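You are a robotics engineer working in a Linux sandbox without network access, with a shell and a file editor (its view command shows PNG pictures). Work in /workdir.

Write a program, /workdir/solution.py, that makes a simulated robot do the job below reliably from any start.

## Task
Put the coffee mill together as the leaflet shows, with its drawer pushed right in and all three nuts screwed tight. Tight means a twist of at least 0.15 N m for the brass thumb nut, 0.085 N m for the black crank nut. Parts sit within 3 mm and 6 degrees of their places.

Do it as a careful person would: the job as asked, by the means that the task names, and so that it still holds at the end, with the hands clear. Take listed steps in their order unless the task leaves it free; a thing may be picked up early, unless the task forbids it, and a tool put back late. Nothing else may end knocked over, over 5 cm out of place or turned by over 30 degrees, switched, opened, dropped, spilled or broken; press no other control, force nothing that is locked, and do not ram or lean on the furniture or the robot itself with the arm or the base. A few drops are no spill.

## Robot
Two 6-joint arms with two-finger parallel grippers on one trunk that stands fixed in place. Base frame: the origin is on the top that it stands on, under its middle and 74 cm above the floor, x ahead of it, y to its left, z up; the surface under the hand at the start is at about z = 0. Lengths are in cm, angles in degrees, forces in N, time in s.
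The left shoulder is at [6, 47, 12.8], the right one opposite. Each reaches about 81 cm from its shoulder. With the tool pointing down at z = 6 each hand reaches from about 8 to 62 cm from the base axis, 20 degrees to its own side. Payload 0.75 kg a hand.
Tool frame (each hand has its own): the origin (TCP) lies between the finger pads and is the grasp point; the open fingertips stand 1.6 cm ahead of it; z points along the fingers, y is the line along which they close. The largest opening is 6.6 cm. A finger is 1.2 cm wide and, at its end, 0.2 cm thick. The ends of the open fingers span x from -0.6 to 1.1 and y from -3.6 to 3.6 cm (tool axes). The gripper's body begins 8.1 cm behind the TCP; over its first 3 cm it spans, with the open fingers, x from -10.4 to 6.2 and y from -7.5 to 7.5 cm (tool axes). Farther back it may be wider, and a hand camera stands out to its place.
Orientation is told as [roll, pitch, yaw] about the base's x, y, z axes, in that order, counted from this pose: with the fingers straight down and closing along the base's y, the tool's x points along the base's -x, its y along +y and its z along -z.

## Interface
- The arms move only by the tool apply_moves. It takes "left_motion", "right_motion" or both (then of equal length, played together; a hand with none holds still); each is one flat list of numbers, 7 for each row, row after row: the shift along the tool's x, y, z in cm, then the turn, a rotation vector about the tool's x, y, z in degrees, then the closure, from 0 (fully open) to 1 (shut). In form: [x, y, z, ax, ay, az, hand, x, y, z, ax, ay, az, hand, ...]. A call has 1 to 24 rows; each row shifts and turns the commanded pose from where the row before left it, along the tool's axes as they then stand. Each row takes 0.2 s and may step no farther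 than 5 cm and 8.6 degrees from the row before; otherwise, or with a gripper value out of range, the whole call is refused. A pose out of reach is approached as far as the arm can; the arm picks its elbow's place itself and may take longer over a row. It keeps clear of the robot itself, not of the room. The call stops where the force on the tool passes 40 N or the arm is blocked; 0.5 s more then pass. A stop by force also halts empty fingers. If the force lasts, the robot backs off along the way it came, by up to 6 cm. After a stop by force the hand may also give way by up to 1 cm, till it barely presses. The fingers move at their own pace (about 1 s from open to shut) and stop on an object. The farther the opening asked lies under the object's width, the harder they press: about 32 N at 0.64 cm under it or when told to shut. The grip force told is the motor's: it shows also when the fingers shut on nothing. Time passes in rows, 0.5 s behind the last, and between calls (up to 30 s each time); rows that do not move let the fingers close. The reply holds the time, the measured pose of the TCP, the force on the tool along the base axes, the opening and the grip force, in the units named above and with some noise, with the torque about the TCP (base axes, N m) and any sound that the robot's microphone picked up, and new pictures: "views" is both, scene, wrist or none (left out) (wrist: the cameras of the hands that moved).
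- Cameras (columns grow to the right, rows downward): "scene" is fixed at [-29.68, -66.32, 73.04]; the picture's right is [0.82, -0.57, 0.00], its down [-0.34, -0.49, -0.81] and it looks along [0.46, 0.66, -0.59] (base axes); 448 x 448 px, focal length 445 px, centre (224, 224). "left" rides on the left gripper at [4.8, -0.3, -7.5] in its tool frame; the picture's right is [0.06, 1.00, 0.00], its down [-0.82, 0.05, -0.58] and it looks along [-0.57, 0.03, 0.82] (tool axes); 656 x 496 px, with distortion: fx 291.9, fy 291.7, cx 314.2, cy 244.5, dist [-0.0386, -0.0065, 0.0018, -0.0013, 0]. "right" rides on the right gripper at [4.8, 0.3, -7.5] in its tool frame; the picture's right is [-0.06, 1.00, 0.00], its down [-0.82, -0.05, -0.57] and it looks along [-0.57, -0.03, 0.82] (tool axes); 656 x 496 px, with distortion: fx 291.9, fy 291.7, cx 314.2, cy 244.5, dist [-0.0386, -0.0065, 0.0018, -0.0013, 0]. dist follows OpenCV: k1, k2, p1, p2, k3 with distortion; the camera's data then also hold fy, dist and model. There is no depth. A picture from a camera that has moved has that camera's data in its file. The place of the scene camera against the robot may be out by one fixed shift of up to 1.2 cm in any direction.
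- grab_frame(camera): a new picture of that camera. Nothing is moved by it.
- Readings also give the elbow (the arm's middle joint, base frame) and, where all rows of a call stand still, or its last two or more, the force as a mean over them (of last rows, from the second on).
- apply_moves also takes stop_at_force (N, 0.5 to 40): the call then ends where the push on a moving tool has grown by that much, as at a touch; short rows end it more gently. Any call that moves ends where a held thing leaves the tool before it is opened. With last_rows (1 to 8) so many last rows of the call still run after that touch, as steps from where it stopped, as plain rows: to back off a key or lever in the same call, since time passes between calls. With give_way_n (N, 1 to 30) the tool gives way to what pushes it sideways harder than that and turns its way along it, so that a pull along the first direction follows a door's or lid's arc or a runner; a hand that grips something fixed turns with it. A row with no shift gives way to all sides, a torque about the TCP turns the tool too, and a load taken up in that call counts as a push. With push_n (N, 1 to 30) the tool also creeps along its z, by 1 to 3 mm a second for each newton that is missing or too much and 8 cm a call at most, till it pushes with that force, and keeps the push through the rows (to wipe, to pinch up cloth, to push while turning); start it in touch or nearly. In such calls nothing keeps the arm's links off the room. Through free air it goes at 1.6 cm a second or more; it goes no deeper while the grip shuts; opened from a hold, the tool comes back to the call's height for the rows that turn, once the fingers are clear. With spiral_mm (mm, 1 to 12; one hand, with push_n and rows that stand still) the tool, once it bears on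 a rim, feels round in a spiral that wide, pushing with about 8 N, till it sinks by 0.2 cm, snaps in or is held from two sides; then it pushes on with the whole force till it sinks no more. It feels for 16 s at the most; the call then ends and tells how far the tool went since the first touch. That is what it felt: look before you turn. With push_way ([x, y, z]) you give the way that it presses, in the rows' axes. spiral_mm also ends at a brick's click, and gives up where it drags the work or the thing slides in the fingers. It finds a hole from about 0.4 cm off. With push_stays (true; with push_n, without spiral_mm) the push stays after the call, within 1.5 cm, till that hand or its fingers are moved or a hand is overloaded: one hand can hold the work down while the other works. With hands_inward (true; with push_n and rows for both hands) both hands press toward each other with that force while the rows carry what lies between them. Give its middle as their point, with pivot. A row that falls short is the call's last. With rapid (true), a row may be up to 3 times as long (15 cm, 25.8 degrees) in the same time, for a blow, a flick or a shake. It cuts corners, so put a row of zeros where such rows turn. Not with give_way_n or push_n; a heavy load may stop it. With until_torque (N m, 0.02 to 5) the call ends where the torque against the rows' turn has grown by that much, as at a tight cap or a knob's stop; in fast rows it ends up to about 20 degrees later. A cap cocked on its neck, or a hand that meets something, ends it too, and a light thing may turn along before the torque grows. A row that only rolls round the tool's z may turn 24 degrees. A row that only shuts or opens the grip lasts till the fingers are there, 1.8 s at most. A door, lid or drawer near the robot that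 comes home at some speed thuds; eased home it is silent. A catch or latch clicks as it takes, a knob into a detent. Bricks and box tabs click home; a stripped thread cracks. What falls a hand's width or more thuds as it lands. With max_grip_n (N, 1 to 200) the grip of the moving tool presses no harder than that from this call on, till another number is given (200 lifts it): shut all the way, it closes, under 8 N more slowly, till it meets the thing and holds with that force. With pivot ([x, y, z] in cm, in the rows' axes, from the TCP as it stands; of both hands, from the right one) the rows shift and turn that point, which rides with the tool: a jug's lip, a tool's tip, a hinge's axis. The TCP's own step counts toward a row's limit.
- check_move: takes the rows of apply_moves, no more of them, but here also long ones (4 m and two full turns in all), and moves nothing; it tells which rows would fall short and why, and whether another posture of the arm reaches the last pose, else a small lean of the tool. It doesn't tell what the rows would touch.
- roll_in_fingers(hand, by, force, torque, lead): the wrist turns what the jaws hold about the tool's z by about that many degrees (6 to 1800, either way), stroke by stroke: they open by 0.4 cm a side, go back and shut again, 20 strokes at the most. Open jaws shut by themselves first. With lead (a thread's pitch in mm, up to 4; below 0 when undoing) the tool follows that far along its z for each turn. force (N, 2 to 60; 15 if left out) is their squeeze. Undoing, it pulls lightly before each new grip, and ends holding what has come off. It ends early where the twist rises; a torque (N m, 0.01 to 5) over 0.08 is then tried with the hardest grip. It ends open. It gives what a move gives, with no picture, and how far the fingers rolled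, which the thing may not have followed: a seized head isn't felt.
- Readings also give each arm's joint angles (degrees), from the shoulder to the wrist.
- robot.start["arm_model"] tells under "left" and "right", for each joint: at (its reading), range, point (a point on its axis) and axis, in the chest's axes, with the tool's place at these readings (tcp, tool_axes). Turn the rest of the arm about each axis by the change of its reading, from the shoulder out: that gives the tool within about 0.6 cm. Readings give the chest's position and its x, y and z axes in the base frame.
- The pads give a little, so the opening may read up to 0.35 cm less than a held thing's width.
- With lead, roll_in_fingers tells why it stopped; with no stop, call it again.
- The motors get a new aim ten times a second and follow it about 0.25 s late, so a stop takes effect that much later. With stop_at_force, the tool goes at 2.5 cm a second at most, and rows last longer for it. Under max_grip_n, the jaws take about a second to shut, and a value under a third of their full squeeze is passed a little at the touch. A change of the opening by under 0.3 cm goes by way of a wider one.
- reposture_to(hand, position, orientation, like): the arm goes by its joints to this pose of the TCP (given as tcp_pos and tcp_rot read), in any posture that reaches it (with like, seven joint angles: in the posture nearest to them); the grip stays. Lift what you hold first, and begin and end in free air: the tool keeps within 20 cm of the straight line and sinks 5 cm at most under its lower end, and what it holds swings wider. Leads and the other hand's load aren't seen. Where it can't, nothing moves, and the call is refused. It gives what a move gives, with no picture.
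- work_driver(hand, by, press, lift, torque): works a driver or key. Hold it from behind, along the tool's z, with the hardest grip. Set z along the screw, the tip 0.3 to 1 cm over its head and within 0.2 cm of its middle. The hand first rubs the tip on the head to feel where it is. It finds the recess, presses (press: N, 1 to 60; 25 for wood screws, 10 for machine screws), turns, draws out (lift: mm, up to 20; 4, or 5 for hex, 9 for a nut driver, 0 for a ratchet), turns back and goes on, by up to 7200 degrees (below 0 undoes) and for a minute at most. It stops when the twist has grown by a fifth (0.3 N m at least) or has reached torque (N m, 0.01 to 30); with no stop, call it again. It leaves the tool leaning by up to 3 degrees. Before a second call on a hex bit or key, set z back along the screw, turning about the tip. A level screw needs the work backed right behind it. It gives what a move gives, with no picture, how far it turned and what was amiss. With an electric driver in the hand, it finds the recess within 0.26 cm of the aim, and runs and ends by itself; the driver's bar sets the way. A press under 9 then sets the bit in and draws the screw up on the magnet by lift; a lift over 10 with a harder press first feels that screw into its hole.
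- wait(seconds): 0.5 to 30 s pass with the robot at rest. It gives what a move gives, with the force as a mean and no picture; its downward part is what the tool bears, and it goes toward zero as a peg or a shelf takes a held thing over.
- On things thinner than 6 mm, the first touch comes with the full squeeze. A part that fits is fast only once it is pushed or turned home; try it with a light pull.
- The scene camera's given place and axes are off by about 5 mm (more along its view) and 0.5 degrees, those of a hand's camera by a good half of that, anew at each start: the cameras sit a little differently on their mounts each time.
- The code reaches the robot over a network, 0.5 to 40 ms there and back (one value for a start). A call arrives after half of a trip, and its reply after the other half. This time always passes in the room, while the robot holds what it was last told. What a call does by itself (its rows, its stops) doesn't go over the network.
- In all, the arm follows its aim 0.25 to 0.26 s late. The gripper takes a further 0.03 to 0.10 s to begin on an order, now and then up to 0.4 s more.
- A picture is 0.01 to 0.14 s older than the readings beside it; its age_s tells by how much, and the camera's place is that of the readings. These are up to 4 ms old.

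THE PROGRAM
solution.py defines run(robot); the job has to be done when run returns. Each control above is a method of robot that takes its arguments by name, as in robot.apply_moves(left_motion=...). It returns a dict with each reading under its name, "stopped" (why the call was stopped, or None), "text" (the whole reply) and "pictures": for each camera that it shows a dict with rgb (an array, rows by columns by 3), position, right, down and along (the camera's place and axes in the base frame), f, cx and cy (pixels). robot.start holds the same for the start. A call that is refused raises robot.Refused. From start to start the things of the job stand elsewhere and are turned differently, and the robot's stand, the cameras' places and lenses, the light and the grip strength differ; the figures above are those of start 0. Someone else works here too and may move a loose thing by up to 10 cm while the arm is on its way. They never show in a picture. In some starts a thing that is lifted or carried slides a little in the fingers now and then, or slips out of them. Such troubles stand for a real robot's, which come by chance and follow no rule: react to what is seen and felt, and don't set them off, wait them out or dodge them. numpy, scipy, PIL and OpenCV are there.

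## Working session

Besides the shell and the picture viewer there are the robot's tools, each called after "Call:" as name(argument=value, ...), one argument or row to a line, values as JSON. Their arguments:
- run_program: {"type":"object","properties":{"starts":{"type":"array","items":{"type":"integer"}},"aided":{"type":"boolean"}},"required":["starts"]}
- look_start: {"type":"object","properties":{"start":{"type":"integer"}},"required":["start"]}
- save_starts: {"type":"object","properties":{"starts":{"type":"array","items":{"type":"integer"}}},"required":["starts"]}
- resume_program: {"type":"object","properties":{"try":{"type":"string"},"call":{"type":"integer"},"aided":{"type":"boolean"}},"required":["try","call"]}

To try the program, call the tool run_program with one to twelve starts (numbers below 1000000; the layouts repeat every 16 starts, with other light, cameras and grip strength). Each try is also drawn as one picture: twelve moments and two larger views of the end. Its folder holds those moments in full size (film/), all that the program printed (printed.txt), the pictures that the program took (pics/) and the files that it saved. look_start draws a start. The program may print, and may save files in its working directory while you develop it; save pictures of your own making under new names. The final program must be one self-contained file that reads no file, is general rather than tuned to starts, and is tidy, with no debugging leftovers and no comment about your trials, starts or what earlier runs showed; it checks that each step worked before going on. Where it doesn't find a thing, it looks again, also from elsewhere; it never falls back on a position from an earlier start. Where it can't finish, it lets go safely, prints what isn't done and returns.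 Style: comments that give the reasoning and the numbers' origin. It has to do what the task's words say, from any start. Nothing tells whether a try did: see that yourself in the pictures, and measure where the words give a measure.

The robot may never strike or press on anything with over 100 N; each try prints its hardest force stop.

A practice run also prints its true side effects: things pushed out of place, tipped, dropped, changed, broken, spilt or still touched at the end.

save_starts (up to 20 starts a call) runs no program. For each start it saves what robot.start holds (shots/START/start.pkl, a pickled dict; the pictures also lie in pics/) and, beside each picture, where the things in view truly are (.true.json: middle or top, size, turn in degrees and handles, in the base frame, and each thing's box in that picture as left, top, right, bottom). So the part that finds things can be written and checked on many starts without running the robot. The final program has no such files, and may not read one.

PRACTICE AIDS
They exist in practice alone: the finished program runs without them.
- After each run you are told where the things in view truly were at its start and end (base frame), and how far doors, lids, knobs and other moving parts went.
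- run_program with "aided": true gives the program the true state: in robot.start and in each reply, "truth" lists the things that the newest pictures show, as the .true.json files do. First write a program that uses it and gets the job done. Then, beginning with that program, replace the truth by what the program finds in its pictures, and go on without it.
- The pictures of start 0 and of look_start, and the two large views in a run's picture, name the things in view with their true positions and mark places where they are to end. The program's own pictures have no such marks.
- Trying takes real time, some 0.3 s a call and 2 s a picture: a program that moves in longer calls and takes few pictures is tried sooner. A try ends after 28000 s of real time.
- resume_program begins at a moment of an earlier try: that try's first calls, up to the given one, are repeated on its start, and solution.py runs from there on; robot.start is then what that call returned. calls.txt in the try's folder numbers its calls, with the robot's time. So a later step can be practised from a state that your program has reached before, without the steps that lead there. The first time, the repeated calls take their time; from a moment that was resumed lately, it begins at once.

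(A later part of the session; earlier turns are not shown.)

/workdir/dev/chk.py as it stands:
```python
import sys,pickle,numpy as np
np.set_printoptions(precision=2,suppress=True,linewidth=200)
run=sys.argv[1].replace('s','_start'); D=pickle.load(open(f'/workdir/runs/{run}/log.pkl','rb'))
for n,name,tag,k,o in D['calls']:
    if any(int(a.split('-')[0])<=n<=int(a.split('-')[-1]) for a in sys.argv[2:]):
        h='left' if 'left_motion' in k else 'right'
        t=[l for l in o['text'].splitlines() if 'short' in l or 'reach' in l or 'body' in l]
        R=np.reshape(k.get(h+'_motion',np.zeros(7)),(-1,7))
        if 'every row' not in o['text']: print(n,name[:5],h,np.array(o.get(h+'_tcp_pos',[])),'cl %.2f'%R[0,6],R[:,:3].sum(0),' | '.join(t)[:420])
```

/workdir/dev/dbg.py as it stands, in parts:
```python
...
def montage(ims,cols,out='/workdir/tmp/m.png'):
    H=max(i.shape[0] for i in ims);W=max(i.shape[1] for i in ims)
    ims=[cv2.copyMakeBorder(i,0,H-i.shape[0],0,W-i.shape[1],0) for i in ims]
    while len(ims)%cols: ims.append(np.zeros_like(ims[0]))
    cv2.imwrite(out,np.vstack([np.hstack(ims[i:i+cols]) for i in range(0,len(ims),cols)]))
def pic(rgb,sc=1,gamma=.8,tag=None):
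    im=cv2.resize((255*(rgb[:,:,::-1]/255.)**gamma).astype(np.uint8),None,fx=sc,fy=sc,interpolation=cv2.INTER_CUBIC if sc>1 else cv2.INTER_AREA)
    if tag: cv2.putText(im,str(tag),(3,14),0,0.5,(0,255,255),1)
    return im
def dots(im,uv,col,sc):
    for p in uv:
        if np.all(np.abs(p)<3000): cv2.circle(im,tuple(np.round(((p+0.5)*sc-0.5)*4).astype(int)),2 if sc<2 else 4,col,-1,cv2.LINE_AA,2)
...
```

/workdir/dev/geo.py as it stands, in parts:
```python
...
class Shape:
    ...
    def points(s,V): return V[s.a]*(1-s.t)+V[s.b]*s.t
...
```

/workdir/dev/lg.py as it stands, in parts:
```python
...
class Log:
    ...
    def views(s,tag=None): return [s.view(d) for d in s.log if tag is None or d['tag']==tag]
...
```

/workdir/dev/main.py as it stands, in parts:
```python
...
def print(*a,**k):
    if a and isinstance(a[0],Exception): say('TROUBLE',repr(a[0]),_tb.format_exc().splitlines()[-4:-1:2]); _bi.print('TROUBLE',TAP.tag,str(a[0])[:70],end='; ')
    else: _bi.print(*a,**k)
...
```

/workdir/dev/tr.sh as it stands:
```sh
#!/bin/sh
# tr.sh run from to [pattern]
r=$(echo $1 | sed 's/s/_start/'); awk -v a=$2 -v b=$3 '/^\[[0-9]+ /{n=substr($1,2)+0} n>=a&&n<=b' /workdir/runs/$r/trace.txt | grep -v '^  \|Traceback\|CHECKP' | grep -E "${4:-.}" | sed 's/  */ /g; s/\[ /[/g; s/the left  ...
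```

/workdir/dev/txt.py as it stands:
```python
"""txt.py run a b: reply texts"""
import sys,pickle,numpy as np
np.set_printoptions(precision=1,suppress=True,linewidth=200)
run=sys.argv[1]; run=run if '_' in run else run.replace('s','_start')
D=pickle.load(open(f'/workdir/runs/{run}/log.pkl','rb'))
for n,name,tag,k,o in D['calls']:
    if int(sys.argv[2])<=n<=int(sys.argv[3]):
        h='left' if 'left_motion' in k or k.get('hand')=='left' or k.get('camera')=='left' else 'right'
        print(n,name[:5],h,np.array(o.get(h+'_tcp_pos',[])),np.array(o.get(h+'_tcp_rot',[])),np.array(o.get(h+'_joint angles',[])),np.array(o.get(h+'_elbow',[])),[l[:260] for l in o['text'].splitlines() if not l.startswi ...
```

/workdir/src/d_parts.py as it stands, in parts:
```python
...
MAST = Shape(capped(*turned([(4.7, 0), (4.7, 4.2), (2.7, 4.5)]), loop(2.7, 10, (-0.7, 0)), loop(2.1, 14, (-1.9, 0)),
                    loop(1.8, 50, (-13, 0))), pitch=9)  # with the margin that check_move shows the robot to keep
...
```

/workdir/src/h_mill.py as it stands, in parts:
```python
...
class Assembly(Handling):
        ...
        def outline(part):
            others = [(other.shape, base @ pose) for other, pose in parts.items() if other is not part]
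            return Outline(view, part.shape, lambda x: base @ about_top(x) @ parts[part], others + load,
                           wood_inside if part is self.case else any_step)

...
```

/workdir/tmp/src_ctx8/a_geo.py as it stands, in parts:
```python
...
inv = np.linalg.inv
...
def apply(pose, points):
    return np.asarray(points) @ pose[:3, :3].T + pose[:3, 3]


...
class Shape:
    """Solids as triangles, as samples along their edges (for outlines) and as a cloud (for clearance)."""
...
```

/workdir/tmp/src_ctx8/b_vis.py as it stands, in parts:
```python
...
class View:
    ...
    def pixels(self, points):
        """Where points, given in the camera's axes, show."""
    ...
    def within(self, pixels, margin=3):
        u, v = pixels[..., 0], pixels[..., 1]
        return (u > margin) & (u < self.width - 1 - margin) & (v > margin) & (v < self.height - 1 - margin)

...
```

```bash
cd /workdir; cat src/b_vis.py src/e_find.py
```

```text
# ------------------------------------------------------------------------------------------ pictures

class View:
    """A hand camera's picture.  pose is the camera's best known place; fingers is what they hide."""

    def __init__(self, picture):
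        self.rgb = picture["rgb"]
        self.height, self.width = self.rgb.shape[:2]
        self.focal = float(picture["f"]), float(picture["fy"])
        self.centre = float(picture["cx"]), float(picture["cy"])
        self.lens = [float(k) for k in picture["dist"]]
        left, _, right = np.linalg.svd(np.column_stack([picture[axis] for axis in ("right", "down", "along")]))
        self.told = self.pose = frame(picture["position"], left @ right)
        self.smooth = cv2.GaussianBlur(self.rgb.astype(np.float32), (0, 0), 0.7)
        self.fingers = ()

    def pixels(self, points):
        """Where points, given in the camera's axes, show."""
        depth = np.maximum(points[..., 2], 0.3)
        x, y = points[..., 0] / depth, points[..., 1] / depth
        r2 = np.minimum(x * x + y * y, 2.6)  # past the picture's corner the lens formula folds back
        k1, k2, p1, p2 = self.lens[:4]
        gain = 1 + k1 * r2 + k2 * r2 * r2
        bent = [x * gain + 2 * p1 * x * y + p2 * (r2 + 2 * x * x), y * gain + 2 * p2 * x * y + p1 * (r2 + 2 * y * y)]
        return np.stack([bent[k] * self.focal[k] + self.centre[k] for k in (0, 1)], -1)

    def within(self, pixels, margin=3):
        u, v = pixels[..., 0], pixels[..., 1]
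        return (u > margin) & (u < self.width - 1 - margin) & (v > margin) & (v < self.height - 1 - margin)

    def sample(self, pixels, image=None):
        pixels = pixels.astype(np.float32)
        return cv2.remap(self.smooth if image is None else image, pixels[..., 0], pixels[..., 1], cv2.INTER_LINEAR,
                         borderMode=cv2.BORDER_REPLICATE)

    def cover(self, shape, pose):
        """The pixels that a shape covers (pose: in the camera's axes)."""
        mask = np.zeros((self.height, self.width), np.uint8)
        points = apply(pose, shape.corners)
        ahead = (points[shape.triangles, 2] > 0.3).all(1)
        for triangle in np.round(self.pixels(points)[shape.triangles[ahead]]).astype(np.int32):
            cv2.fillConvexPoly(mask, triangle, 1)
        return mask


# How well a step from one colour (inside) to another (outside) suits an edge.  Logarithms make that
# independent of the light; the 12 keeps the grain of dark pixels from counting.

def any_step(inside, outside):
    return norm(np.log((inside + 12) / (outside + 12)), axis=-1)


def dark_inside(inside, outside):
    return np.log((outside + 12) / (inside + 12)).mean(-1)


def wood_inside(inside, outside):
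    step = np.log((inside + 12) / (outside + 12))
    return 2 * np.maximum(step[..., 0] - step[..., 1], 0) + 0.3 * norm(step, axis=-1)


class Outline:
    """A shape's edges against those of a picture.  pose(x) is its place in the camera's axes."""

    def __init__(self, view, shape, pose, others=(), step=any_step, keep=None):
        self.view, self.shape, self.pose, self.step, self.keep = view, shape, pose, step, keep
        self.others, self.drawn = (*view.fingers, *others), None

    def search(self, x, reach):
        """Notes the four strongest edges of the picture within reach pixels across each sample."""
        shape, view, pose = self.shape, self.view, self.pose(x)
        if self.drawn is None or norm(gap(pose, self.drawn) / [1, 1, 1, 10, 10, 10]) > 0.1:
            self.drawn, self.visible = pose, shape.outline(pose, self.others)
        index, rim = self.visible
        at, ahead, out = (view.pixels(apply(pose, shape.points[index] + 0.01 * way))
                          for way in (0, shape.tangents[index], shape.outward[index]))
        along = unit(ahead - at)
        across = along[:, ::-1] * [1, -1]
        across *= np.where(((out - at) * across).sum(1) < 0, -1, 1)[:, None]
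        wanted = np.flatnonzero(view.within(at) & (self.keep(shape.points[index]) if self.keep else True))
        cells = np.round(at[wanted] / 2.5) @ [1, 4096]  # closer samples would only repeat the same pixels
        wanted = wanted[np.unique(cells, return_index=True)[1]]
        self.index, self.at, self.across, along, rim = (a[wanted] for a in (index, at, across, along, rim))
        self.offsets = self.strengths = np.zeros((0, 4))
        if not len(wanted):
            return
        steps = np.arange(-reach - 3, reach + 3.1)
        lines = self.at[:, None] + steps[:, None] * self.across[:, None]
        colour = sum(view.sample(lines + side * along[:, None]) for side in (-1.5, 0, 1.5)) / 3
        slope = norm(colour[:, 2:] - colour[:, :-2], axis=-1)
        before, peak, after = slope[:, :-2], slope[:, 1:-1], slope[:, 2:]
        inside, outside = colour[:, :-4], colour[:, 4:]
        strength = np.where(rim[:, None], self.step(inside, outside), any_step(inside, outside))
        is_edge = (peak > before) & (peak >= after) & (peak > 4) & view.within(lines[:, 2:-2], 2)
        strength = np.maximum(strength - 0.06, 0) * is_edge  # wood grain and noise stay under 6 %
        offset = steps[2:-2] + is_edge * 0.5 * (before - after) / np.minimum(before - 2 * peak + after, -1e-6)
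        best = np.argsort(-strength, axis=1)[:, :4]
        self.offsets = np.take_along_axis(offset, best, 1)
        self.strengths = np.take_along_axis(strength / (strength + 0.25), best, 1)

    def shift(self, x):
        """How far, in pixels across the edge, each sample has gone since the search."""
        return ((self.view.pixels(apply(self.pose(x), self.shape.points[self.index])) - self.at) * self.across).sum(1)

    def hits(self, x, within=1.2):
        return ((np.abs(self.offsets - self.shift(x)[:, None]) < within) & (self.strengths > 0.1)).any(1)

    def match(self, x):
        """How much edge lies right on the outline, per sample; finer than a count of hits."""
        self.search(x, 3)
        return (self.strengths * np.exp(-2 * self.offsets ** 2)).max(1).sum() / (len(self.index) + 5)


class Fit:
    """Lays outlines on their pictures' edges, starting from x, with a prior of 0 and spread sigma.

    Each round pulls the samples toward the edges within its blur (pixels).  score is the share of
    the samples that end on an edge, count their number, and cov the covariance of x.
    """

    def __init__(self, outlines, x, sigma, blurs):
        x, prior = np.array(x, float), 1 / np.square(np.array(sigma, float))
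        for blur in blurs:
            for outline in outlines:
                outline.search(x, int(2.5 * blur + 2))
            slopes = np.column_stack([np.concatenate([o.shift(x + nudge) for o in outlines]) / 1e-3
                                      for nudge in 1e-3 * np.eye(len(x))])
            offsets = np.concatenate([o.offsets for o in outlines])
            strengths = np.concatenate([o.strengths for o in outlines])
            step = np.zeros(len(x))
            for width in blur * np.linspace(1, 0.65, 8):
                pull = strengths * np.exp(-0.5 * ((offsets - (slopes @ step)[:, None]) / width) ** 2)
                total = pull.sum(1)
                aim = (pull * offsets).sum(1) / (total + 1e-9)
                weight = total / (total + 0.25) / (4 * width ** 2)  # neighbours err alike: four count as one
                normal = (slopes * weight[:, None]).T @ slopes + np.diag(prior)
                step = np.linalg.solve(normal, slopes.T @ (weight * aim) - prior * x)
            x += step
        hits = np.concatenate([o.hits(x) for o in outlines])
        self.outlines, self.x, self.cov = outlines, x, inv(normal)
        self.count, self.score = len(hits), hits.sum() / (len(hits) + 5)


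def best_fit(make_outlines, starts, sigma, blurs, enough=1.0):
    """The best of the fits from several starting points."""
    best = None
    for start in starts:
        fit = Fit(make_outlines(), start, sigma, blurs)
        if best is None or fit.score > best.score:
            best = fit
        if best.score >= enough:
            break
    return best


# ------------------------------------------------------------------------------------ finding things

CELL = 0.25  # the maps of the table have this grid
MAP_X, MAP_Y = np.float32(np.meshgrid(np.arange(-10, 52, CELL), np.arange(-58, 48, CELL)))


def seen_on_map(view, images, level, hidden):
    """A picture's layers, laid on the map at a height; NaN where it does not show the place."""
    back = inv(view.pose).astype(np.float32)
    x, y, z = (MAP_X * row[0] + MAP_Y * row[1] + (level * row[2] + row[3]) for row in back[:3])
    ahead = x * x + y * y < 1.8 * z * np.abs(z)
    maps = np.full((len(images), *MAP_X.shape), np.nan, np.float32)
    if ahead.any():
        pixels = view.pixels(np.stack([x, y, z], -1))
        shown = ahead & view.within(pixels) & (view.sample(pixels, hidden.astype(np.float32)) < 0.01)
        maps[:, shown] = [view.sample(pixels, image.astype(np.float32))[shown] for image in images]
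    return maps


def footprint(shape, yaw):
    """The shape from above as a filter for maps: it weighs its own area against a rim of 0.75 cm."""
    corners = apply(flat(0, 0, yaw), shape.corners)[:, :2] / CELL
    half = int(np.abs(corners).max()) + 5
    area = np.zeros((2 * half + 1,) * 2, np.uint8)
    for triangle in np.round((corners + half)[shape.triangles] * 8).astype(np.int32):
        cv2.fillConvexPoly(area, triangle, 1, shift=3)
    rim = cv2.dilate(area, cv2.getStructuringElement(cv2.MORPH_ELLIPSE, (7, 7))) - area
    return (area / area.sum() - rim / rim.sum()).astype(np.float32)


def likely_places(evidence, shape, yaws, count):
    """The best (score, pose) matches of a shape's footprint with a map of values from 0 to 1."""
    evidence = np.nan_to_num(evidence, nan=0.35).astype(np.float32)
    scores = np.array([cv2.filter2D(evidence, -1, footprint(shape, yaw)) for yaw in yaws])
    best, places = scores.max(0), []
    for _ in range(count):
        at = np.unravel_index(best.argmax(), best.shape)
        places.append((best[at], flat(MAP_X[at], MAP_Y[at], yaws[scores[:, at[0], at[1]].argmax()])))
        best[np.hypot(MAP_X - MAP_X[at], MAP_Y - MAP_Y[at]) < 1.8] = -1
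    return places


def ramp(value, low, high):
    return np.clip((value - low) / (high - low), 0, 1)


def finger_mask(view):
    return cv2.dilate(view.cover(*view.fingers[0]), np.ones((5, 5), np.uint8))


def about_top(x):
    """A small move of the case, about the middle of its top."""
    return frame((0, 0, TOP)) @ twist(x) @ frame((0, 0, -TOP))


def sight_case(view, guess, sigma, blurs, others=(), starts=(np.zeros(6),)):
    """Fits the case in all six freedoms.  The fit's pose is where this picture's camera has it."""
    base = inv(view.pose) @ guess
    fit = best_fit(lambda: [Outline(view, CASE, lambda x: base @ about_top(x), others, wood_inside)],
                   starts, sigma, blurs, enough=0.85)
    fit.view, fit.seen, fit.pose = view, base @ about_top(fit.x), guess @ about_top(fit.x)
    return fit


def discover_case(view):
    """Finds the case, but for quarter turns, in a picture from above, by its red wood; None if it isn't there."""
    redness = ramp(np.log((view.smooth[..., 0] + 8) / (view.smooth[..., 1] + 8)), 0.1, 0.3)
    top = Shape(box(-7.1, 7.1, -7.1, 7.1, 0, 1), pitch=9)
    places = likely_places(seen_on_map(view, [redness], TOP, finger_mask(view))[0], top, range(-45, 45, 5), 2)
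    fit = max((sight_case(view, place, [1, 1, 1, 4, 4, 4], (10, 6, 4, 2, 1, 0.8)) for _, place in places),
              key=lambda fit: fit.score)
    return fit if fit.score > 0.6 and fit.count > 120 else None


def face_case(sightings):
    """Turns the sightings so that the studs stand where they show, with the front toward the robot."""
    def quarters(fit):
        first = 90 * np.round((yaw_of(sightings[0].pose) - yaw_of(fit.pose)) / 90)
        return [flat(0, 0, first + extra) for extra in (0, -90 * np.sign(yaw_of(sightings[0].pose)))]

    def stud_hits(fit, quarter):
        studs = Outline(fit.view, CASE, lambda x: fit.seen @ quarter, keep=lambda points: points[:, 2] > TOP + 0.1)
        studs.search(None, 3)
        return (studs.strengths * (np.abs(studs.offsets) < 1.2)).max(1).sum()

    choice = np.argmax(np.sum([[stud_hits(fit, quarter) for quarter in quarters(fit)] for fit in sightings], axis=0))
    return [sight_case(fit.view, fit.pose @ quarters(fit)[choice], [1, 1, 1, 4, 4, 4], (2, 1, 0.8)) for fit in sightings]


def calibrate(sightings):
    """Sets the arms' errors so that all sightings agree on one case standing on the table; returns that.

    The wrist's readings are up to several degrees off, those of the big joints under one.
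    """
    arms = list(dict.fromkeys(fit.view.arm for fit in sightings))
    sigma = np.r_[np.tile([1, 0.7, 0.7, 3, 3, 3, 0.1, 0.1, 0.15], len(arms)), 99, 99, 999]
    floor = np.diag(np.square([0.06, 0.06, 0.04, 0.15, 0.15, 0.15]))  # what joint offsets can't explain
    whiten = [np.linalg.cholesky(inv(fit.cov + floor)).T for fit in sightings]
    top = frame((0, 0, TOP))

    def misfit(x):
        rows = []
        for fit, weights in zip(sightings, whiten):
            arm = fit.view.arm
            seen = arm.tool_at(fit.view.joints, x[9 * arms.index(arm):][:9]) @ arm.mount @ fit.seen
            rows.append(weights @ gap(inv(flat(*x[-3:]) @ top) @ seen @ top, np.eye(4)))
        return np.r_[np.ravel(rows), x / sigma]

    first = sightings[0].pose
    x = np.r_[np.zeros(9 * len(arms)), first[:2, 3], yaw_of(first)]
    for _ in range(4):
        now = misfit(x)
        slopes = np.column_stack([(misfit(x + nudge) - now) / 1e-3 for nudge in 1e-3 * np.eye(len(x))])
        x -= np.linalg.lstsq(slopes, now, rcond=None)[0]
    for k, arm in enumerate(arms):
        arm.errors = x[9 * k:9 * k + 9]
    return flat(*x[-3:]), np.sqrt(np.square(misfit(x)[:6 * len(sightings)]).reshape(-1, 6).mean(1))


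def colour_maps(view, hidden):
    """How well each pixel suits each kind of thing, from 0 to 1, judged against the table's colour.

    The limits lie between what the table (shadows included) and the parts show in many lights.
    """
    logs = np.log(view.smooth + 8)
    layers = logs[..., 0] - logs[..., 1], logs[..., 2] - logs[..., 1], logs[..., 1]
    work = (MAP_X > -3) & (MAP_X < 30) & (np.abs(MAP_Y) < 36)
    on_table = seen_on_map(view, layers, 0, hidden)[:, work]
    on_table = on_table[:, ~np.isnan(on_table[0])]
    table = np.median(on_table, axis=1) if on_table.size else np.median(layers, axis=(1, 2))
    red, blue, light = (layer - usual for layer, usual in zip(layers, table))
    maps = {"any": np.maximum(ramp(np.hypot(red, blue), 0.06, 0.16), ramp(-light, 0.8, 1.2)),
            "green": ramp(-red, 0.08, 0.2),
            "brass": ramp(-blue, 0.15, 0.4),
            "beech": ramp(red, 0.08, 0.18) * ramp(-blue, -0.12, -0.02) * ramp(blue, -0.55, -0.4),
            "black": ramp(-light, 0.25, 0.7) * ramp(blue, -0.08, 0.02) * ramp(red, -0.14, -0.06),
            "steel": ramp(blue, 0.04, 0.14),
            "white": ramp(blue, 0.04, 0.14) * ramp(light, -0.8, -0.3)}
    return {kind: image.astype(np.float16) for kind, image in maps.items()}


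def in_camera(view, known):
    """(shape, pose) pairs in a camera's axes, less those that can't be in its picture."""
    placed = [(shape, inv(view.pose) @ pose) for shape, pose in known]
    return [(shape, pose) for shape, pose in placed if view.within(view.pixels(apply(pose, shape.cloud[::7]))).any()]


def locate(shape, guess, views, known, blurs=(8, 5, 3, 2, 1, 0.8), shake=0.15):
    """Fits a shape that rests on the table.  Each camera may be turned a little (shake, degrees)."""
    def placed(x):
        return frame(x[:3]) @ guess @ flat(0, 0, x[3])

    def outline(k, view):
        return Outline(view, shape, lambda x: frame(turn=(*x[4 + 2 * k:6 + 2 * k], 0)) @ inv(view.pose) @ placed(x),
                       in_camera(view, known))

    fit = Fit([outline(k, view) for k, view in enumerate(views)], np.zeros(4 + 2 * len(views)),
              [1, 1, 0.1, 10] + [shake] * 2 * len(views), blurs)
    fit.pose = placed(fit.x)
    return fit


class Search:
    """Seeks things on the table in a set of pictures.  known: (shape, pose) of what is accounted for."""

    def __init__(self, views, known):
        self.views, self.known = views, []
        self.hidden = [finger_mask(view) for view in views]
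        for shape, pose in known:
            self.account_for(shape, pose)
        self.colours = [colour_maps(view, hidden) for view, hidden in zip(views, self.hidden)]

    def account_for(self, shape, pose):
        self.known.append((shape, pose))
        for view, hidden in zip(self.views, self.hidden):
            hidden |= cv2.dilate(view.cover(shape, inv(view.pose) @ pose), np.ones((3, 3), np.uint8))

    def evidence(self, thing):
        """A place counts if no picture shows bare table there, and if it shows the right colour."""
        maps = np.ma.masked_invalid([seen_on_map(view, (colours["any"], colours[thing.colour]), thing.level, hidden)
                                     for view, colours, hidden in zip(self.views, self.colours, self.hidden)])
        return ((maps[:, 0].min(0) + maps[:, 1].mean(0)) / 2).filled(np.nan)

    def shown(self, shape, pose):
        """(view, share of the shape in sight, its colours) for the three pictures that show it best."""
        found = []
        for view, colours, hidden in zip(self.views, self.colours, self.hidden):
            points = apply(inv(view.pose) @ pose, shape.cloud)
            pixels = view.pixels(points)
            column, row = np.round(pixels[view.within(pixels) & (points[:, 2] > 1)]).astype(int).T
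            free = hidden[row, column] == 0
            share = free.sum() / len(points)
            if share > 0.4:
                found.append((share ** 2 / norm(points.mean(0)), view,
                              {kind: image[row[free], column[free]].mean(dtype=float) for kind, image in colours.items()}))
        return [entry[1:] for entry in sorted(found, key=lambda entry: -entry[0])[:3]]

    def judge(self, thing, guess):
        """Fits the thing near a guess.  The fit's worth, 0 to 1, joins its edges and its colour."""
        shown = self.shown(thing.shape, guess)
        if not shown:
            return None
        near = [(shape, pose) for shape, pose in self.known if norm((pose - guess)[:3, 3]) < 25]
        fit = locate(thing.shape, guess, [view for view, _ in shown], near, shake=0.3)
        colour = np.mean([colours[thing.colour] for _, colours in self.shown(thing.shape, fit.pose) or shown])
        fit.worth = fit.score * np.sqrt(colour)
        return fit

    def find(self, thing):
        """The best fit at the likeliest places, or None."""
        yaws = np.arange(0, thing.period, 7.5) if thing.period else [0]
        ways = [np.eye(4)]
        if thing.period == 360:  # a footprint hardly tells one end from the other
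            ways.append(flat(*thing.shape.bounds.sum(0)[:2], 180))
        best = None
        for match, place in likely_places(self.evidence(thing), thing.shape, yaws, 5):
            if match < 0.12 or (best and best.worth > 0.6):
                break
            fits = filter(None, [best] + [self.judge(thing, place @ way) for way in ways])
            best = max(fits, key=lambda fit: fit.worth, default=None)
        return best if best and best.worth > 0.4 and best.count > 40 else None
```

```bash
cd /workdir; ls runs | tail -30; sh dev/tr.sh 026s26 0 5000 'TROUBLE|reach_for|DONE|STOP' | head -40; cat dev/fake.py
```

```text
022_start6
022_start8
022_start9
023_start10
024_start11
024_start12
024_start13
024_start14
024_start4
024_start9
025_start10
025_start11
025_start12
025_start13
025_start14
025_start15
025_start3
025_start4
025_start5
025_start9
026_start18
026_start20
026_start21
026_start23
026_start26
026_start27
026_start29
026_start31
027_start26
028_start26
[64 64] DONE survey cpu 21
[64 64] DONE parts within reach cpu 23
[92 112] reach_for -> left (1.93 0.00 3.92 y0.0 t15.0)
[145 175] DONE drawer cpu 33
[172 198] DONE drawer right in cpu 34
[195 222] DONE case back in its place cpu 36
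[198 226] reach_for -> left (0.01 0.00 7.52 y15.0 t12.0)
[235 263] DONE spindle cpu 40
[239 267] reach_for -> left (0.18 -0.30 2.68 y-60.0 t0.0)
[288 313] DONE ring burr cpu 43
[294 319] reach_for -> left (-0.09 -0.34 4.58 y-105.0 t0.0)
[351 372] DONE hopper cpu 47
[358 385] reach_for -> right (0.09 -0.32 2.65 y-75.0 t12.0)
[373 392] TROUBLE Trouble('the right arm falls short of its way') [' ~~~~~~~~~~^^^^^^^^^^^^^^^^^^^^', ' raise Trouble(stopped)']
[388 409] reach_for -> right (0.17 -0.62 2.54 y-75.0 t24.0)
[424 424] TROUBLE Trouble('the right arm falls short of its way') [' ~~~~~~~~~~^^^^^^^^^^^^^^^^^^^^', ' raise Trouble(stopped)']
[438 442] reach_for -> right (0.17 -0.62 2.54 y-75.0 t24.0)
[2463 450] TROUBLE Trouble('there is no room to put the thumb nut down') [" r=f(s,*a,**k); say(name,_show(a) if args else '','->',_show(r),*(extra(s,r,*a,**k) if extra else ())); return r", 
[4478 692] TROUBLE Trouble('there is no room to put the thumb nut down') [" r=f(s,*a,**k); say(name,_show(a) if args else '','->',_show(r),*(extra(s,r,*a,**k) if extra else ())); return r", 
from scipy.spatial.transform import Rotation
import pickle,numpy as np,importlib.util,sys,time
def load(path='/workdir/solution.py'):
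    sp=importlib.util.spec_from_file_location('sol',path); m=importlib.util.module_from_spec(sp); sys.modules['sol']=m; sp.loader.exec_module(m); return m
class Fake:
    """kinematic stand-in, to catch plain errors before a real try"""
    class Refused(Exception): pass
    def __init__(s,S,n):
        s.S=S; s.start=pickle.load(open(f'/workdir/shots/{n}/start.pkl','rb')); s.o=dict(s.start); s.arms={h:S.Arm(s,h) for h in('left','right')}; s.n=0; s.t=0
    def apply_moves(s,**k):
        S=s.S; s.n+=1
        for h,a in s.arms.items():
            if h+'_motion' not in k: continue
            R=np.reshape(k[h+'_motion'],(-1,7)); T=a.reading; q=a.joints; s.t+=.5+.2*len(R)
            for r in R:
                assert 0<=r[6]<=1 and np.linalg.norm(r[:3])<=5 and np.linalg.norm(r[3:6])<=8.6,r
                T=T@S.twist(r); q=a.unchain(T,q)
            s.o.update({h+'_tcp_pos':T[:3,3],h+'_tcp_rot':Rotation.from_matrix(T[:3,:3]@S.FINGERS_DOWN).as_euler('xyz',degrees=True),h+'_joint angles':np.insert(q,2,0),h+'_width':6.6*(1-r[6])}); a.read(s.o)
        return dict(s.o)
    def check_move(s,**k): return {'text':'every row is in reach'}
    def grab_frame(s,camera):
        a=s.arms[camera]; C=a.reading@a.told_mount
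        if getattr(s,'pics',None):
            p=min((d['pic'] for d in s.pics if d['name']==camera),key=lambda p:np.linalg.norm(p['position']-C[:3,3])+20*np.linalg.norm(p['right']-C[:3,0])); return {'pictures':{camera:p}}
        return {'pictures':{camera:dict(s.start['pictures'][camera],position=C[:3,3],right=C[:3,0],down=C[:3,1],along=C[:3,2])}}
if __name__=='__main__':
    import os; os.chdir('/workdir/tmp'); S=load(); r=Fake(S,int(sys.argv[1])); r.pics=len(sys.argv)>2 and pickle.load(open(f'/workdir/runs/{sys.argv[2]}/log.pkl','rb'))['log']; t=time.time(); S.run(r); print('calls',r.n,'sim',r.t,'cpu',time.time()-t)
```

```bash
cd /workdir; python dev/chk.py 026s26 352-445 | cut -c1-520 | head -50; python dev/txt.py 026s26 373 373 | cut -c1-600
```

```text
353 apply left [31.74 41.05 20.77] cl 0.00 [44.   14.82 -3.88] 
357 apply right [ 1.66 -6.96  8.98] cl 0.00 [31.    8.43 11.94] 
358 apply right [ 1.59 -7.07  5.89] cl 0.00 [-0.7  -0.26  2.91] 
359 grab_ right [] cl 0.00 [0. 0. 0.] 
360 apply right [ 1.45 -6.29  5.99] cl 0.00 [ 1.3   0.2  -0.36] 
361 apply right [ 1.34 -6.49  5.07] cl 0.42 [-0.92 -0.55  1.23] 
362 apply right [ 1.2  -6.42  4.6 ] cl 0.42 [-0.19 -0.09  0.95] right hand out of reach, approached as far as the arm can: row 1 (row 1: the arm would meet the robot's body; short by 0.5 cm and 0.0 degrees)
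363 apply right [ 1.21 -6.42  4.56] cl 0.42 [ 1.12  0.4  -3.62] right hand out of reach, approached as far as the arm can: row 1 (row 1: the arm would meet the robot's body; short by 1.5 cm and 1.0 degrees)
364 check right [] cl 0.00 [ 1.47  1.4  -2.38] right hand would fall short: row 1, 2, 3, 4, 5, 6, 7, 8, 9, 10, 11, 12, 13, 14, 15, 16, 17, 18, 19, 20, 21, 22, 23, 24 (row 1: the arm would meet the robot's body; short by 0.2 cm and 7.0 degrees; another posture of the arm reaches the last pose)
369 check right [] cl 0.00 [6.14 1.84 0.81] right hand would fall short: row 24 (row 24: the arm would meet the robot's body; short by 0.6 cm and 0.0 degrees; no clear posture reaches the last pose from here; it does with the tool turned by [-8.0, 11.0, 5.0] degrees about the base axes)
373 apply right [ 1.21 -6.48  4.49] cl 0.00 [-0.04 -0.01 -2.38] right hand out of reach, approached as far as the arm can: row 1 (row 1: the arm would meet the robot's body; short by 2.2 cm and 1.0 degrees)
374 apply left [31.66 41.14 20.77] cl 0.00 [0. 0. 0.] 
375 apply right [ 1.21 -6.5   4.46] cl 0.00 [0. 0. 0.] 
379 apply right [ 32.55 -37.07  19.97] cl 0.00 [-31.42  -1.74 -16.16] 
380 apply right [ 32.37 -41.54  20.8 ] cl 0.00 [ 0.68 -4.33 -0.44] 
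383 check right [] cl 0.00 [ 3.26 53.67 11.63] right hand would fall short: row 24 (row 24: the arm would meet the robot's body; short by 0.6 cm and 0.0 degrees; no clear posture reaches the last pose from here; it does with the tool turned by [-9.0, 11.0, 5.0] degrees about the base axes)
387 apply right [ 1.85 -7.    8.81] cl 0.00 [29.32  8.34 13.1 ] 
388 apply right [ 1.75 -7.04  5.85] cl 0.00 [-1.29 -0.24  2.7 ] 
389 grab_ right [] cl 0.00 [0. 0. 0.] 
390 apply right [ 1.08 -6.93  6.06] cl 0.00 [ 0.83 -0.44 -0.8 ] 
391 apply right [ 1.3  -6.89  5.03] cl 0.42 [-1.01 -0.04  1.61] 
392 apply right [ 0.98 -6.91  4.03] cl 0.42 [-0.35 -0.26  0.77] 
393 grab_ right [] cl 0.00 [0. 0. 0.] 
394 apply right [ 1.08 -6.93  3.72] cl 0.42 [-0.13  0.07  0.23] 
395 apply right [ 1.09 -7.01  3.54] cl 0.42 [-0.08 -0.06  0.21] 
396 apply right [ 1.09 -7.02  3.53] cl 0.42 [0.65 0.26 0.05] right hand out of reach, approached as far as the arm can: row 1 (row 1: the arm would meet the robot's body; short by 0.7 cm and 1.0 degrees)
397 apply right [ 1.1  -7.04  3.49] cl 0.42 [ 1.79  0.31 -3.07] right hand out of reach, approached as far as the arm can: row 1 (row 1: the arm would meet the robot's body; short by 1.6 cm and 1.0 degrees)
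398 check right [] cl 0.00 [-0.05  0.76 -2.89] right hand would fall short: row 1, 2, 3, 4, 5, 6, 7, 8, 9, 10, 11, 12, 13, 14, 15, 16, 17, 18, 19, 20, 21, 22, 23, 24 (row 1: the arm would meet the robot's body; short by 0.1 cm and 6.0 degrees; another posture of the arm reaches the last pose)
399 check right [] cl 0.00 [ 1.41  1.5  -2.93] right hand would fall short: row 1, 2, 3, 4, 5, 6, 7, 8, 9, 10, 11, 12, 13, 14, 15, 16, 17, 18, 19, 24 (row 1: the arm would meet the robot's body; short by 0.3 cm and 7.0 degrees; another posture of the arm reaches the last pose)
402 check right [] cl 0.00 [4.38 1.6  0.61] right hand would fall short: row 24 (row 24: the arm would meet the robot's body; short by 3.0 cm and 1.0 degrees; no clear posture reaches the last pose from here; it does with the tool turned by [-9.0, 11.0, 5.0] degrees about the base axes)
405 check right [] cl 0.00 [ 0.08 -0.02  0.83] right hand would fall short: row 1, 2, 3, 4, 5, 15, 16, 17, 18, 19, 22, 23, 24 (row 1: the arm would meet the robot's body; short by 0.4 cm and 0.0 degrees; no clear posture reaches the last pose from here; it does with the tool turned by [9.0, -25.0, -13.0] degrees about the base axes)
406 check right [] cl 0.00 [ 1.27  0.17 -2.89] right hand would fall short: row 1, 2, 3, 4, 5, 6, 7, 8, 9, 10, 11, 12, 13, 14, 15, 16, 17, 18, 19, 20, 21, 22, 23, 24 (row 1: the arm would meet the robot's body; short by 3.1 cm and 8.0 degrees; another posture of the arm reaches the last pose)
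407 check right [] cl 0.00 [ 0.03  0.18 -2.9 ] right hand would fall short: row 1, 2, 3, 4, 5, 6, 7, 8, 9, 10, 11, 12, 13, 14, 15, 16, 17, 18, 19, 20, 21, 22, 23, 24 (row 1: the arm would meet the robot's body; short by 3.1 cm and 9.0 degrees; another posture of the arm reaches the last pose)
409 check right [] cl 0.00 [-1.2  -0.03 -2.92] right hand would fall short: row 1, 2, 3, 4, 5, 6, 7, 8, 9, 10, 11, 12, 13, 14, 15, 16, 17, 18, 19, 20, 21, 22, 23, 24 (row 1: the arm would meet the robot's body; short by 3.2 cm and 8.0 degrees; another posture of the arm reaches the last pose)
412 check right [] cl 0.00 [-1.56 -0.19  0.65] right hand would fall short: row 24 (row 24: the arm would meet the robot's body; short by 2.8 cm and 0.0 degrees; another posture of the arm reaches the last pose)
413 check right [] cl 0.00 [ 1.28 -0.19 -2.93] right hand would fall short: row 1, 2, 3, 4, 5, 6, 7, 8, 9, 10, 11, 12, 13, 14, 15, 16, 17, 18, 19, 20, 21, 22, 23, 24 (row 1: the arm would meet the robot's body; short by 3.0 cm and 7.0 degrees; another posture of the arm reaches the last pose)
414 check right [] cl 0.00 [ 0.11 -0.15 -2.96] right hand would fall short: row 1, 2, 3, 4, 5, 6, 7, 8, 9, 10, 11, 12, 13, 14, 15, 16, 17, 18, 19, 20, 21, 22, 23, 24 (row 1: the arm would meet the robot's body; short by 3.1 cm and 8.0 degrees; another posture of the arm reaches the last pose)
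416 check right [] cl 0.00 [-1.1  -0.34 -3.01] right hand would fall short: row 1, 2, 3, 4, 5, 6, 7, 8, 9, 10, 11, 12, 13, 14, 15, 16, 17, 18, 19, 20, 21, 22, 23, 24 (row 1: the arm would meet the robot's body; short by 3.2 cm and 8.0 degrees; another posture of the arm reaches the last pose)
418 check right [] cl 0.00 [-0.55 -0.34  0.57] right hand would fall short: row 24 (row 24: the arm would meet the robot's body; short by 3.0 cm and 1.0 degrees; no clear posture reaches the last pose from here)
419 check right [] cl 0.00 [-0.24  1.78 -2.9 ] right hand would fall short: row 1, 2, 3, 4, 5, 6, 7, 8, 9, 10, 11, 12, 13, 14, 15, 16, 17, 18, 19, 20, 21, 22, 23, 24 (row 1: the arm would meet the robot's body; short by 0.1 cm and 6.0 degrees; another posture of the arm reaches the last pose)
420 check right [] cl 0.00 [ 1.61  2.29 -3.11] right hand would fall short: row 1, 2, 3, 4, 5, 6, 7, 8, 9, 10, 11, 12, 13, 14, 15, 16, 17, 18, 23, 24 (row 1: the arm would meet the robot's body; short by 0.3 cm and 7.0 degrees; another posture of the arm reaches the last pose)
424 apply right [ 1.12 -7.1   3.4 ] cl 0.00 [ 1.39  1.72 -5.78] right hand out of reach, approached as far as the arm can: row 1 (row 1: the arm would meet the robot's body; short by 2.2 cm and 1.0 degrees)
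425 apply left [31.64 41.15 20.84] cl 0.00 [0. 0. 0.] 
426 apply right [ 1.12 -7.1   3.4 ] cl 0.00 [0. 0. 0.] 
429 apply right [ 33.1  -36.81  22.6 ] cl 0.00 [-27.72   0.1  -21.84] 
430 apply right [ 32.75 -41.33  20.59] cl 0.00 [ 0.8  -4.11  2.97] 
433 check right [] cl 0.00 [ 3.51 53.66 11.48] right hand would fall short: row 24 (row 24: the arm would meet the robot's body; short by 0.5 cm and 0.0 degrees; no clear posture reaches the last pose from here; it does with the tool turned by [-9.0, 11.0, 5.0] degrees about the base axes)
437 apply right [ 1.32 -7.23  9.03] cl 0.00 [29.89  8.23 12.46] 
438 apply right [ 1.1  -7.29  6.08] cl 0.00 [-1.29 -0.24  2.7 ] 
439 grab_ right [] cl 0.00 [0. 0. 0.] 
373 apply right [ 1.2 -6.5  4.5] [  3.4  13.5 -71. ] [ 97.   10.8   0.  114.4  -0.8  40.9 168.9] [  4.4 -35.2  41.4] []
```

```bash
cd /workdir; sh dev/tr.sh 026s27 0 5000 'TROUBLE|reach_for|DONE|STOP' | head -30;  sh dev/tr.sh 026s20 0 5000 'TROUBLE|reach_for|DONE|STOP|seek|move_case' | head -50
```

```text
[62 62] DONE survey cpu 20
[62 62] DONE parts within reach cpu 22
[98 114] reach_for -> left (1.93 0.00 3.92 y0.0 t15.0)
[144 165] DONE drawer cpu 29
[170 188] DONE drawer right in cpu 30
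[192 212] DONE case back in its place cpu 31
[196 218] reach_for -> left (0.01 -0.01 7.52 y-30.0 t12.0)
[230 252] DONE spindle cpu 34
[234 258] reach_for -> left (0.30 -0.17 2.68 y-30.0 t0.0)
[278 300] DONE ring burr cpu 37
[283 306] reach_for -> left (0.00 -0.35 4.58 y-90.0 t0.0)
[332 354] DONE hopper cpu 40
[349 360] reach_for -> None
[364 360] reach_for -> None
[364 360] TROUBLE Trouble('the thumb nut could not be picked up') [' ~~~~~~~~~^^^^^^^', ' raise Trouble(f"the {thing.name} could not be picked up")']
[381 374] reach_for -> None
[396 374] reach_for -> None
[396 374] TROUBLE Trouble('the thumb nut could not be picked up') [' ~~~~~~~~~^^^^^^^', ' raise Trouble(f"the {thing.name} could not be picked up")']
[413 389] reach_for -> None
[428 389] reach_for -> None
[428 389] TROUBLE Trouble('the thumb nut could not be picked up') [' ~~~~~~~~~^^^^^^^', ' raise Trouble(f"the {thing.name} could not be picked up")']
[445 404] reach_for -> None
[460 404] reach_for -> None
[460 404] TROUBLE Trouble('the thumb nut could not be picked up') [' ~~~~~~~~~^^^^^^^', ' raise Trouble(f"the {thing.name} could not be picked up")']
[477 418] reach_for -> None
[492 418] reach_for -> None
[492 418] TROUBLE Trouble('the thumb nut could not be picked up') [' ~~~~~~~~~^^^^^^^', ' raise Trouble(f"the {thing.name} could not be picked up")']
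[509 433] reach_for -> None
[524 433] reach_for -> None
[524 433] TROUBLE Trouble('the thumb nut could not be picked up') [' ~~~~~~~~~^^^^^^^', ' raise Trouble(f"the {thing.name} could not be picked up")']
[61 60] DONE survey cpu 20
[61 60] DONE parts within reach cpu 22
[381 127] move_case (19.42 3.05 0.00 y-23.3 t0.0) -> None (19.83 3.32 0.00 y-22.8 t0.0) TRUE [19.9, 3.3] y-114 t0 z0.0
[385 132] reach_for -> left (1.93 0.00 3.92 y0.0 t15.0)
[426 177] DONE drawer cpu 45
[455 201] DONE drawer right in cpu 46
[479 225] move_case (18.42 0.05 0.00 y0.7 t0.0) -> None (18.10 -0.09 0.00 y0.8 t0.0) TRUE [18.1, -0.1] y-90 t0 z0.0
[479 225] DONE case back in its place cpu 47
[482 228] reach_for -> left (-0.34 -0.09 7.48 y-165.0 t0.0)
[520 263] DONE spindle cpu 50
[523 267] reach_for -> left (0.18 -0.30 2.68 y-60.0 t0.0)
[527 270] reach_for -> left (0.25 -0.25 2.68 y-45.0 t0.0)
[531 272] reach_for -> left (0.30 -0.17 2.68 y-30.0 t0.0)
[583 320] DONE ring burr cpu 56
[587 325] reach_for -> left (0.09 -0.34 4.58 y-75.0 t0.0)
[605 339] STOP the held thing left the tool; the commanded pose is now the measured one
[605 339] TROUBLE Trouble('the held thing left the tool; the commanded pose is now the measured one') [' ~~~~~~~~~~^^^^^^^^^^^^^^^^^^^', ' raise Trouble(stopped)']
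[606 340] TROUBLE Trouble('the hopper has left the fingers') [' ~~~~~~~~~~~~~~~^^^^^', ' raise Trouble(f"the {thing.name} has left the fingers")']
[616 350] seek hopper -> None (33.68 23.79 -0.02 y88.6 t0.0) TRUE [34.0, 23.6] y-92 t0 z0.0
[619 353] reach_for -> left (0.09 -0.34 4.58 y-75.0 t0.0)
[662 395] DONE hopper cpu 62
[690 401] reach_for -> None
[716 401] reach_for -> None
[716 401] TROUBLE Trouble('the thumb nut could not be picked up') [' ~~~~~~~~~^^^^^^^', ' raise Trouble(f"the {thing.name} could not be picked up")']
[744 417] reach_for -> None
[770 417] reach_for -> None
[770 417] TROUBLE Trouble('the thumb nut could not be picked up') [' ~~~~~~~~~^^^^^^^', ' raise Trouble(f"the {thing.name} could not be picked up")']
[798 434] reach_for -> None
[824 434] reach_for -> None
[824 434] TROUBLE Trouble('the thumb nut could not be picked up') [' ~~~~~~~~~^^^^^^^', ' raise Trouble(f"the {thing.name} could not be picked up")']
[852 451] reach_for -> None
[878 451] reach_for -> None
[878 451] TROUBLE Trouble('the thumb nut could not be picked up') [' ~~~~~~~~~^^^^^^^', ' raise Trouble(f"the {thing.name} could not be picked up")']
[906 468] reach_for -> None
[932 468] reach_for -> None
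[932 468] TROUBLE Trouble('the thumb nut could not be picked up') [' ~~~~~~~~~^^^^^^^', ' raise Trouble(f"the {thing.name} could not be picked up")']
[960 484] reach_for -> None
[986 484] reach_for -> None
[986 484] TROUBLE Trouble('the thumb nut could not be picked up') [' ~~~~~~~~~^^^^^^^', ' raise Trouble(f"the {thing.name} could not be picked up")']
```

```bash
cd /workdir; cat dev/lg.py dev/show.py dev/ed.py dev/t37.py; cat dev/tr.sh
```

```text
import sys,os; sys.path.insert(0,'/workdir/dev')
from dbg import *
import fake
os.system('cd /workdir; cat src/[a-z]_*.py > tmp/sol_%d.py'%os.getpid()); S=fake.load('/workdir/tmp/sol_%d.py'%os.getpid()); os.remove('/workdir/tmp/sol_%d.py'%os.getpid())
globals().update({k:v for k,v in vars(S).items() if k[0]!='_'})
class R: pass
class Log:
    def __init__(s,run):
        D=s.D=pickle.load(open(f'/workdir/runs/{run}/log.pkl','rb')); r=R(); r.start=D['start']; s.arms={n:Arm(r,n) for n in('left','right')}; s.calls=D.get('calls'); s.log=D['log']
    def view(s,d):
        if isinstance(d,int): d=[e for e in s.log if e['n']==d][0]
        p=dict(d['pic']); a=s.arms[d['name']]
        if p['rgb'].ndim<3: p['rgb']=cv2.imdecode(p['rgb'],1)
        a.joints,a.width,a.errors=d['joints'],d['width'],d['errors']; a.mount=d.get('mount',a.mount); a.robot=R(); a.robot.grab_frame=lambda camera:{'pictures':{camera:p}}
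        v=a.look(); v.tag,v.n,v.truth,v.d=d['tag'],d.get('n'),d['truth'],d; return v
    def views(s,tag=None): return [s.view(d) for d in s.log if tag is None or d['tag']==tag]
SH={'spindle block':BLOCK,'spindle':SPINDLE,'drawer':DRAWER,'ring burr':BURR,'iron hopper':HOPPER,'bush':BUSH,'cover':COVER,'collar':COLLAR,'steel crank':CRANK,'thumb nut':THUMB_NUT,'crank nut':CRANK_NUT,'leaflet':LEAFLET,'case':CASE}
def true_pose(t):
    k=[k for k in SH if k in t['name']][0]; x,y,z=t['centre']; yaw=t['yaw']
    if k=='drawer': return k,flat(x,y,yaw+90)@flat(-4,0)
    if k=='steel crank': return k,flat(x,y,yaw)@flat(-1.1,0)
    if k=='leaflet': return k,flat(x,y,yaw+90)@flat(-9.65,0)
    return k,flat(x,y,yaw+90*(k=='case'),.7*(k=='spindle'))
def crop(v,shape,pose,size=400,pad=16,gamma=.65,tag=None):
    u=v.pixels(apply(inv(v.pose)@pose,shape.corners)); lo,hi=np.clip(u.min(0)-pad,0,[655,495]).astype(int),np.clip(u.max(0)+pad,0,[656,496]).astype(int)
    if (hi-lo).min()<5: return np.zeros((9,9,3),np.uint8)
    return pic(v.rgb[lo[1]:hi[1],lo[0]:hi[0]],size/(hi-lo).max(),gamma,tag)
def target(v):
    key={'hopper':'iron hopper','crank':'steel crank'}.get(v.tag,v.tag)
    P=[p for p in map(true_pose,v.truth) if p[0]==key]
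    return min(P,key=lambda p:norm((p[1]-v.pose)[:3,3])) if P else (None,None)

import glob
def layout(n):
    T={}
    for f in glob.glob(f'/workdir/shots/{n}/**/*.true.json',recursive=True):
        d=json.load(open(f)); d=d if isinstance(d,list) else next(v for v in d.values() if isinstance(v,list))
        for t in d: T[t['name']+(str(t['centre']) if 'thumb' in t['name'] else '')]=t
    return [true_pose(t) for t in T.values()]
"""show.py run n [n...] [-z] [-a]: logged views with the last fit of each shape"""
import sys; sys.path.insert(0,'/workdir/dev')
from dbg import *
def show(run,ns,zoom=False,sc=1,dot=True,D=None):
    D=D or pickle.load(open(f'/workdir/runs/{run}/log.pkl','rb')); out=[]
    for n in ns:
        d=D['log'][n] if n<0 else [e for e in D['log'] if e['n']==n][0]; n=d['n']; rgb=cv2.imdecode(d['pic']['rgb'],1)
        best={}
        for f in D['fits']:
            for o in f:
                if o[0]==n and (o[1] not in best or o[2]>=best[o[1]][2]-.02): best[o[1]]=o
        lo,hi=np.array([0,0]),np.array([656,496]); s=sc
        if zoom:
            pts=np.concatenate([o[3].astype(float) for k,o in best.items() if zoom is True or k in zoom] or [np.array([[200,100],[450,300.]])])
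            lo,hi=np.maximum(pts.min(0)-25,0),np.minimum(pts.max(0)+25,[656,496]); s=min(5,600*sc/(hi-lo).max())
        im=pic(rgb,s,.7)
        if dot:
          for o in best.values():
            dots(im,o[3][o[4]].astype(float),(0,255,255),s); dots(im,o[3][~o[4]].astype(float),(255,0,255),s)
        im=im[int(lo[1]*s):int(hi[1]*s),int(lo[0]*s):int(hi[0]*s)].copy()
        cv2.putText(im,'%s %d '%(run[-7:],n)+' '.join('%s %.2f'%(k[:5],o[2]) for k,o in best.items()),(3,14),0,.45,(255,255,255),1); out.append(im)
    return out
if __name__=='__main__':
    ims=[]; zoom=False; sc=1; dot=True; cols=2
    for a in sys.argv[1:]:
        if a=='-z': zoom=True
        elif a.startswith('-z'): zoom=a[2:].split(',')
        elif a.startswith('-s'): sc=float(a[2:])
        elif a.startswith('-c'): cols=int(a[2:])
        elif a=='-n': dot=False
        else:
            run,ns=a.split(':'); run=run if '_' in run else run.replace('s','_start'); ims+=show(run,[int(x) for x in ns.split(',')],zoom,sc,dot)
    montage(ims,min(cols,len(ims)))
def sub(f,a,b,n=1):
    f='/workdir/src/'+f; s=open(f).read(); assert s.count(a)>=1,(f,a); assert n!=1 or s.count(a)==1,(f,a,s.count(a)); open(f,'w').write(s.replace(a,b))
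def block(f,start,end,new):
    f='/workdir/src/'+f; s=open(f).read(); assert s.count(start)==1,(f,start,s.count(start)); i=s.index(start); j=s.index(end,i+1) if end else len(s); open(f,'w').write(s[:i]+new+s[j:])
from t26 import *
def seat(z,yaw=-90): return flat(0,0,yaw,z)
def rooms(c,t,leans=LEANS):
    cloud=c.cloud(but=[t]); out=[]
    for lean in leans:
        best=(-9,0,'')
        for yaw in t.grip.yaws:
            pose=t.pose@t.hold(yaw,lean); r=c.left.clearance(pose,cloud,min(OPEN,t.grip.width+1.6),1.5)
            if r>best[0]:
                ok=''.join(a.name[0] for a in c.arms if a.joints_for(pose) is not None and a.joints_for(raised(pose,3.5)) is not None)
                if ok: best=(r,wrap(yaw+yaw_of(t.pose)),ok)
            if best[0]>1.4: break
        out.append('%d:%.1f@%d%s'%(lean,*best) if best[0]>0 else '-')
        if best[0]>1: break
    return out
if __name__=='__main__':
  for n in range(16):
   for y in (2,-3):
    c=cell(n,y)
    if abs(c.case.pose[1,3]-y)>1: continue
    o=rooms(c,c.drawer,[-15,0,12,24])
    print(n,y,'drawer',*o)
    c.case.pose=frame((0,-np.clip(c.case.pose[1,3],-2,2),0))@c.case.pose
    c.drawer.pose=None; c.mounted[c.drawer]=c.drawer_at(0)
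    for part,s,h in [(c.spindle,seat(6.4),5.1),(c.burr,seat(8.6),11.2),(c.hopper,seat(10,-45),9.8),(c.thumb_nuts[0],flat(*STUDS[0],0,10.42),2.8),(c.thumb_nuts[1],flat(*STUDS[1],0,10.42),2.8),(c.bush,seat(13.2),6.6),(c.cover,seat(14),5.8),(c.collar,seat(15.25),4.5),(c.crank,seat(16.15),3.6),(c.crank_nut,seat(17.08),2.7)]:
        if part.pose is not None:
            o=rooms(c,part)
            if len(o)>1: print('      ',part.name,part.pose[:2,3],*o)
        part.pose=None; c.mounted[part]=s
#!/bin/sh
# tr.sh run from to [pattern]
r=$(echo $1 | sed 's/s/_start/'); awk -v a=$2 -v b=$3 '/^\[[0-9]+ /{n=substr($1,2)+0} n>=a&&n<=b' /workdir/runs/$r/trace.txt | grep -v '^  \|Traceback\|CHECKP' | grep -E "${4:-.}" | sed 's/  */ /g; s/\[ /[/g; s/the left tool went since the first touch/went/; s/the right tool went since the first touch/went/; s/stopped in row [0-9]* (.* hand): //; s/it sank and bears again, or is held from two sides/SANK/' | cut -c1-${W:-190}
```

```bash
cd /workdir/dev; cat > t42.py <<'E'
from lg import *
L=Log('026_start26'); ims=[]
for v in L.views('survey'):
    p=apply(inv(v.pose),[[0,0,4.]]); u=v.pixels(p)
    if v.within(u,40).all() and p[0,2]>0:
        im=pic(v.rgb,1,.7); idx,_=MAST.outline(inv(v.pose)); M=Shape(*MAST.lofts,pitch=.4); idx,_=M.outline(inv(v.pose))
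        dots(im,v.pixels(apply(inv(v.pose),M.points[idx])),(255,0,255),1); ims.append(im)
print(len(ims)); montage(ims[:4],2)
E
python t42.py
```

```text
12
```

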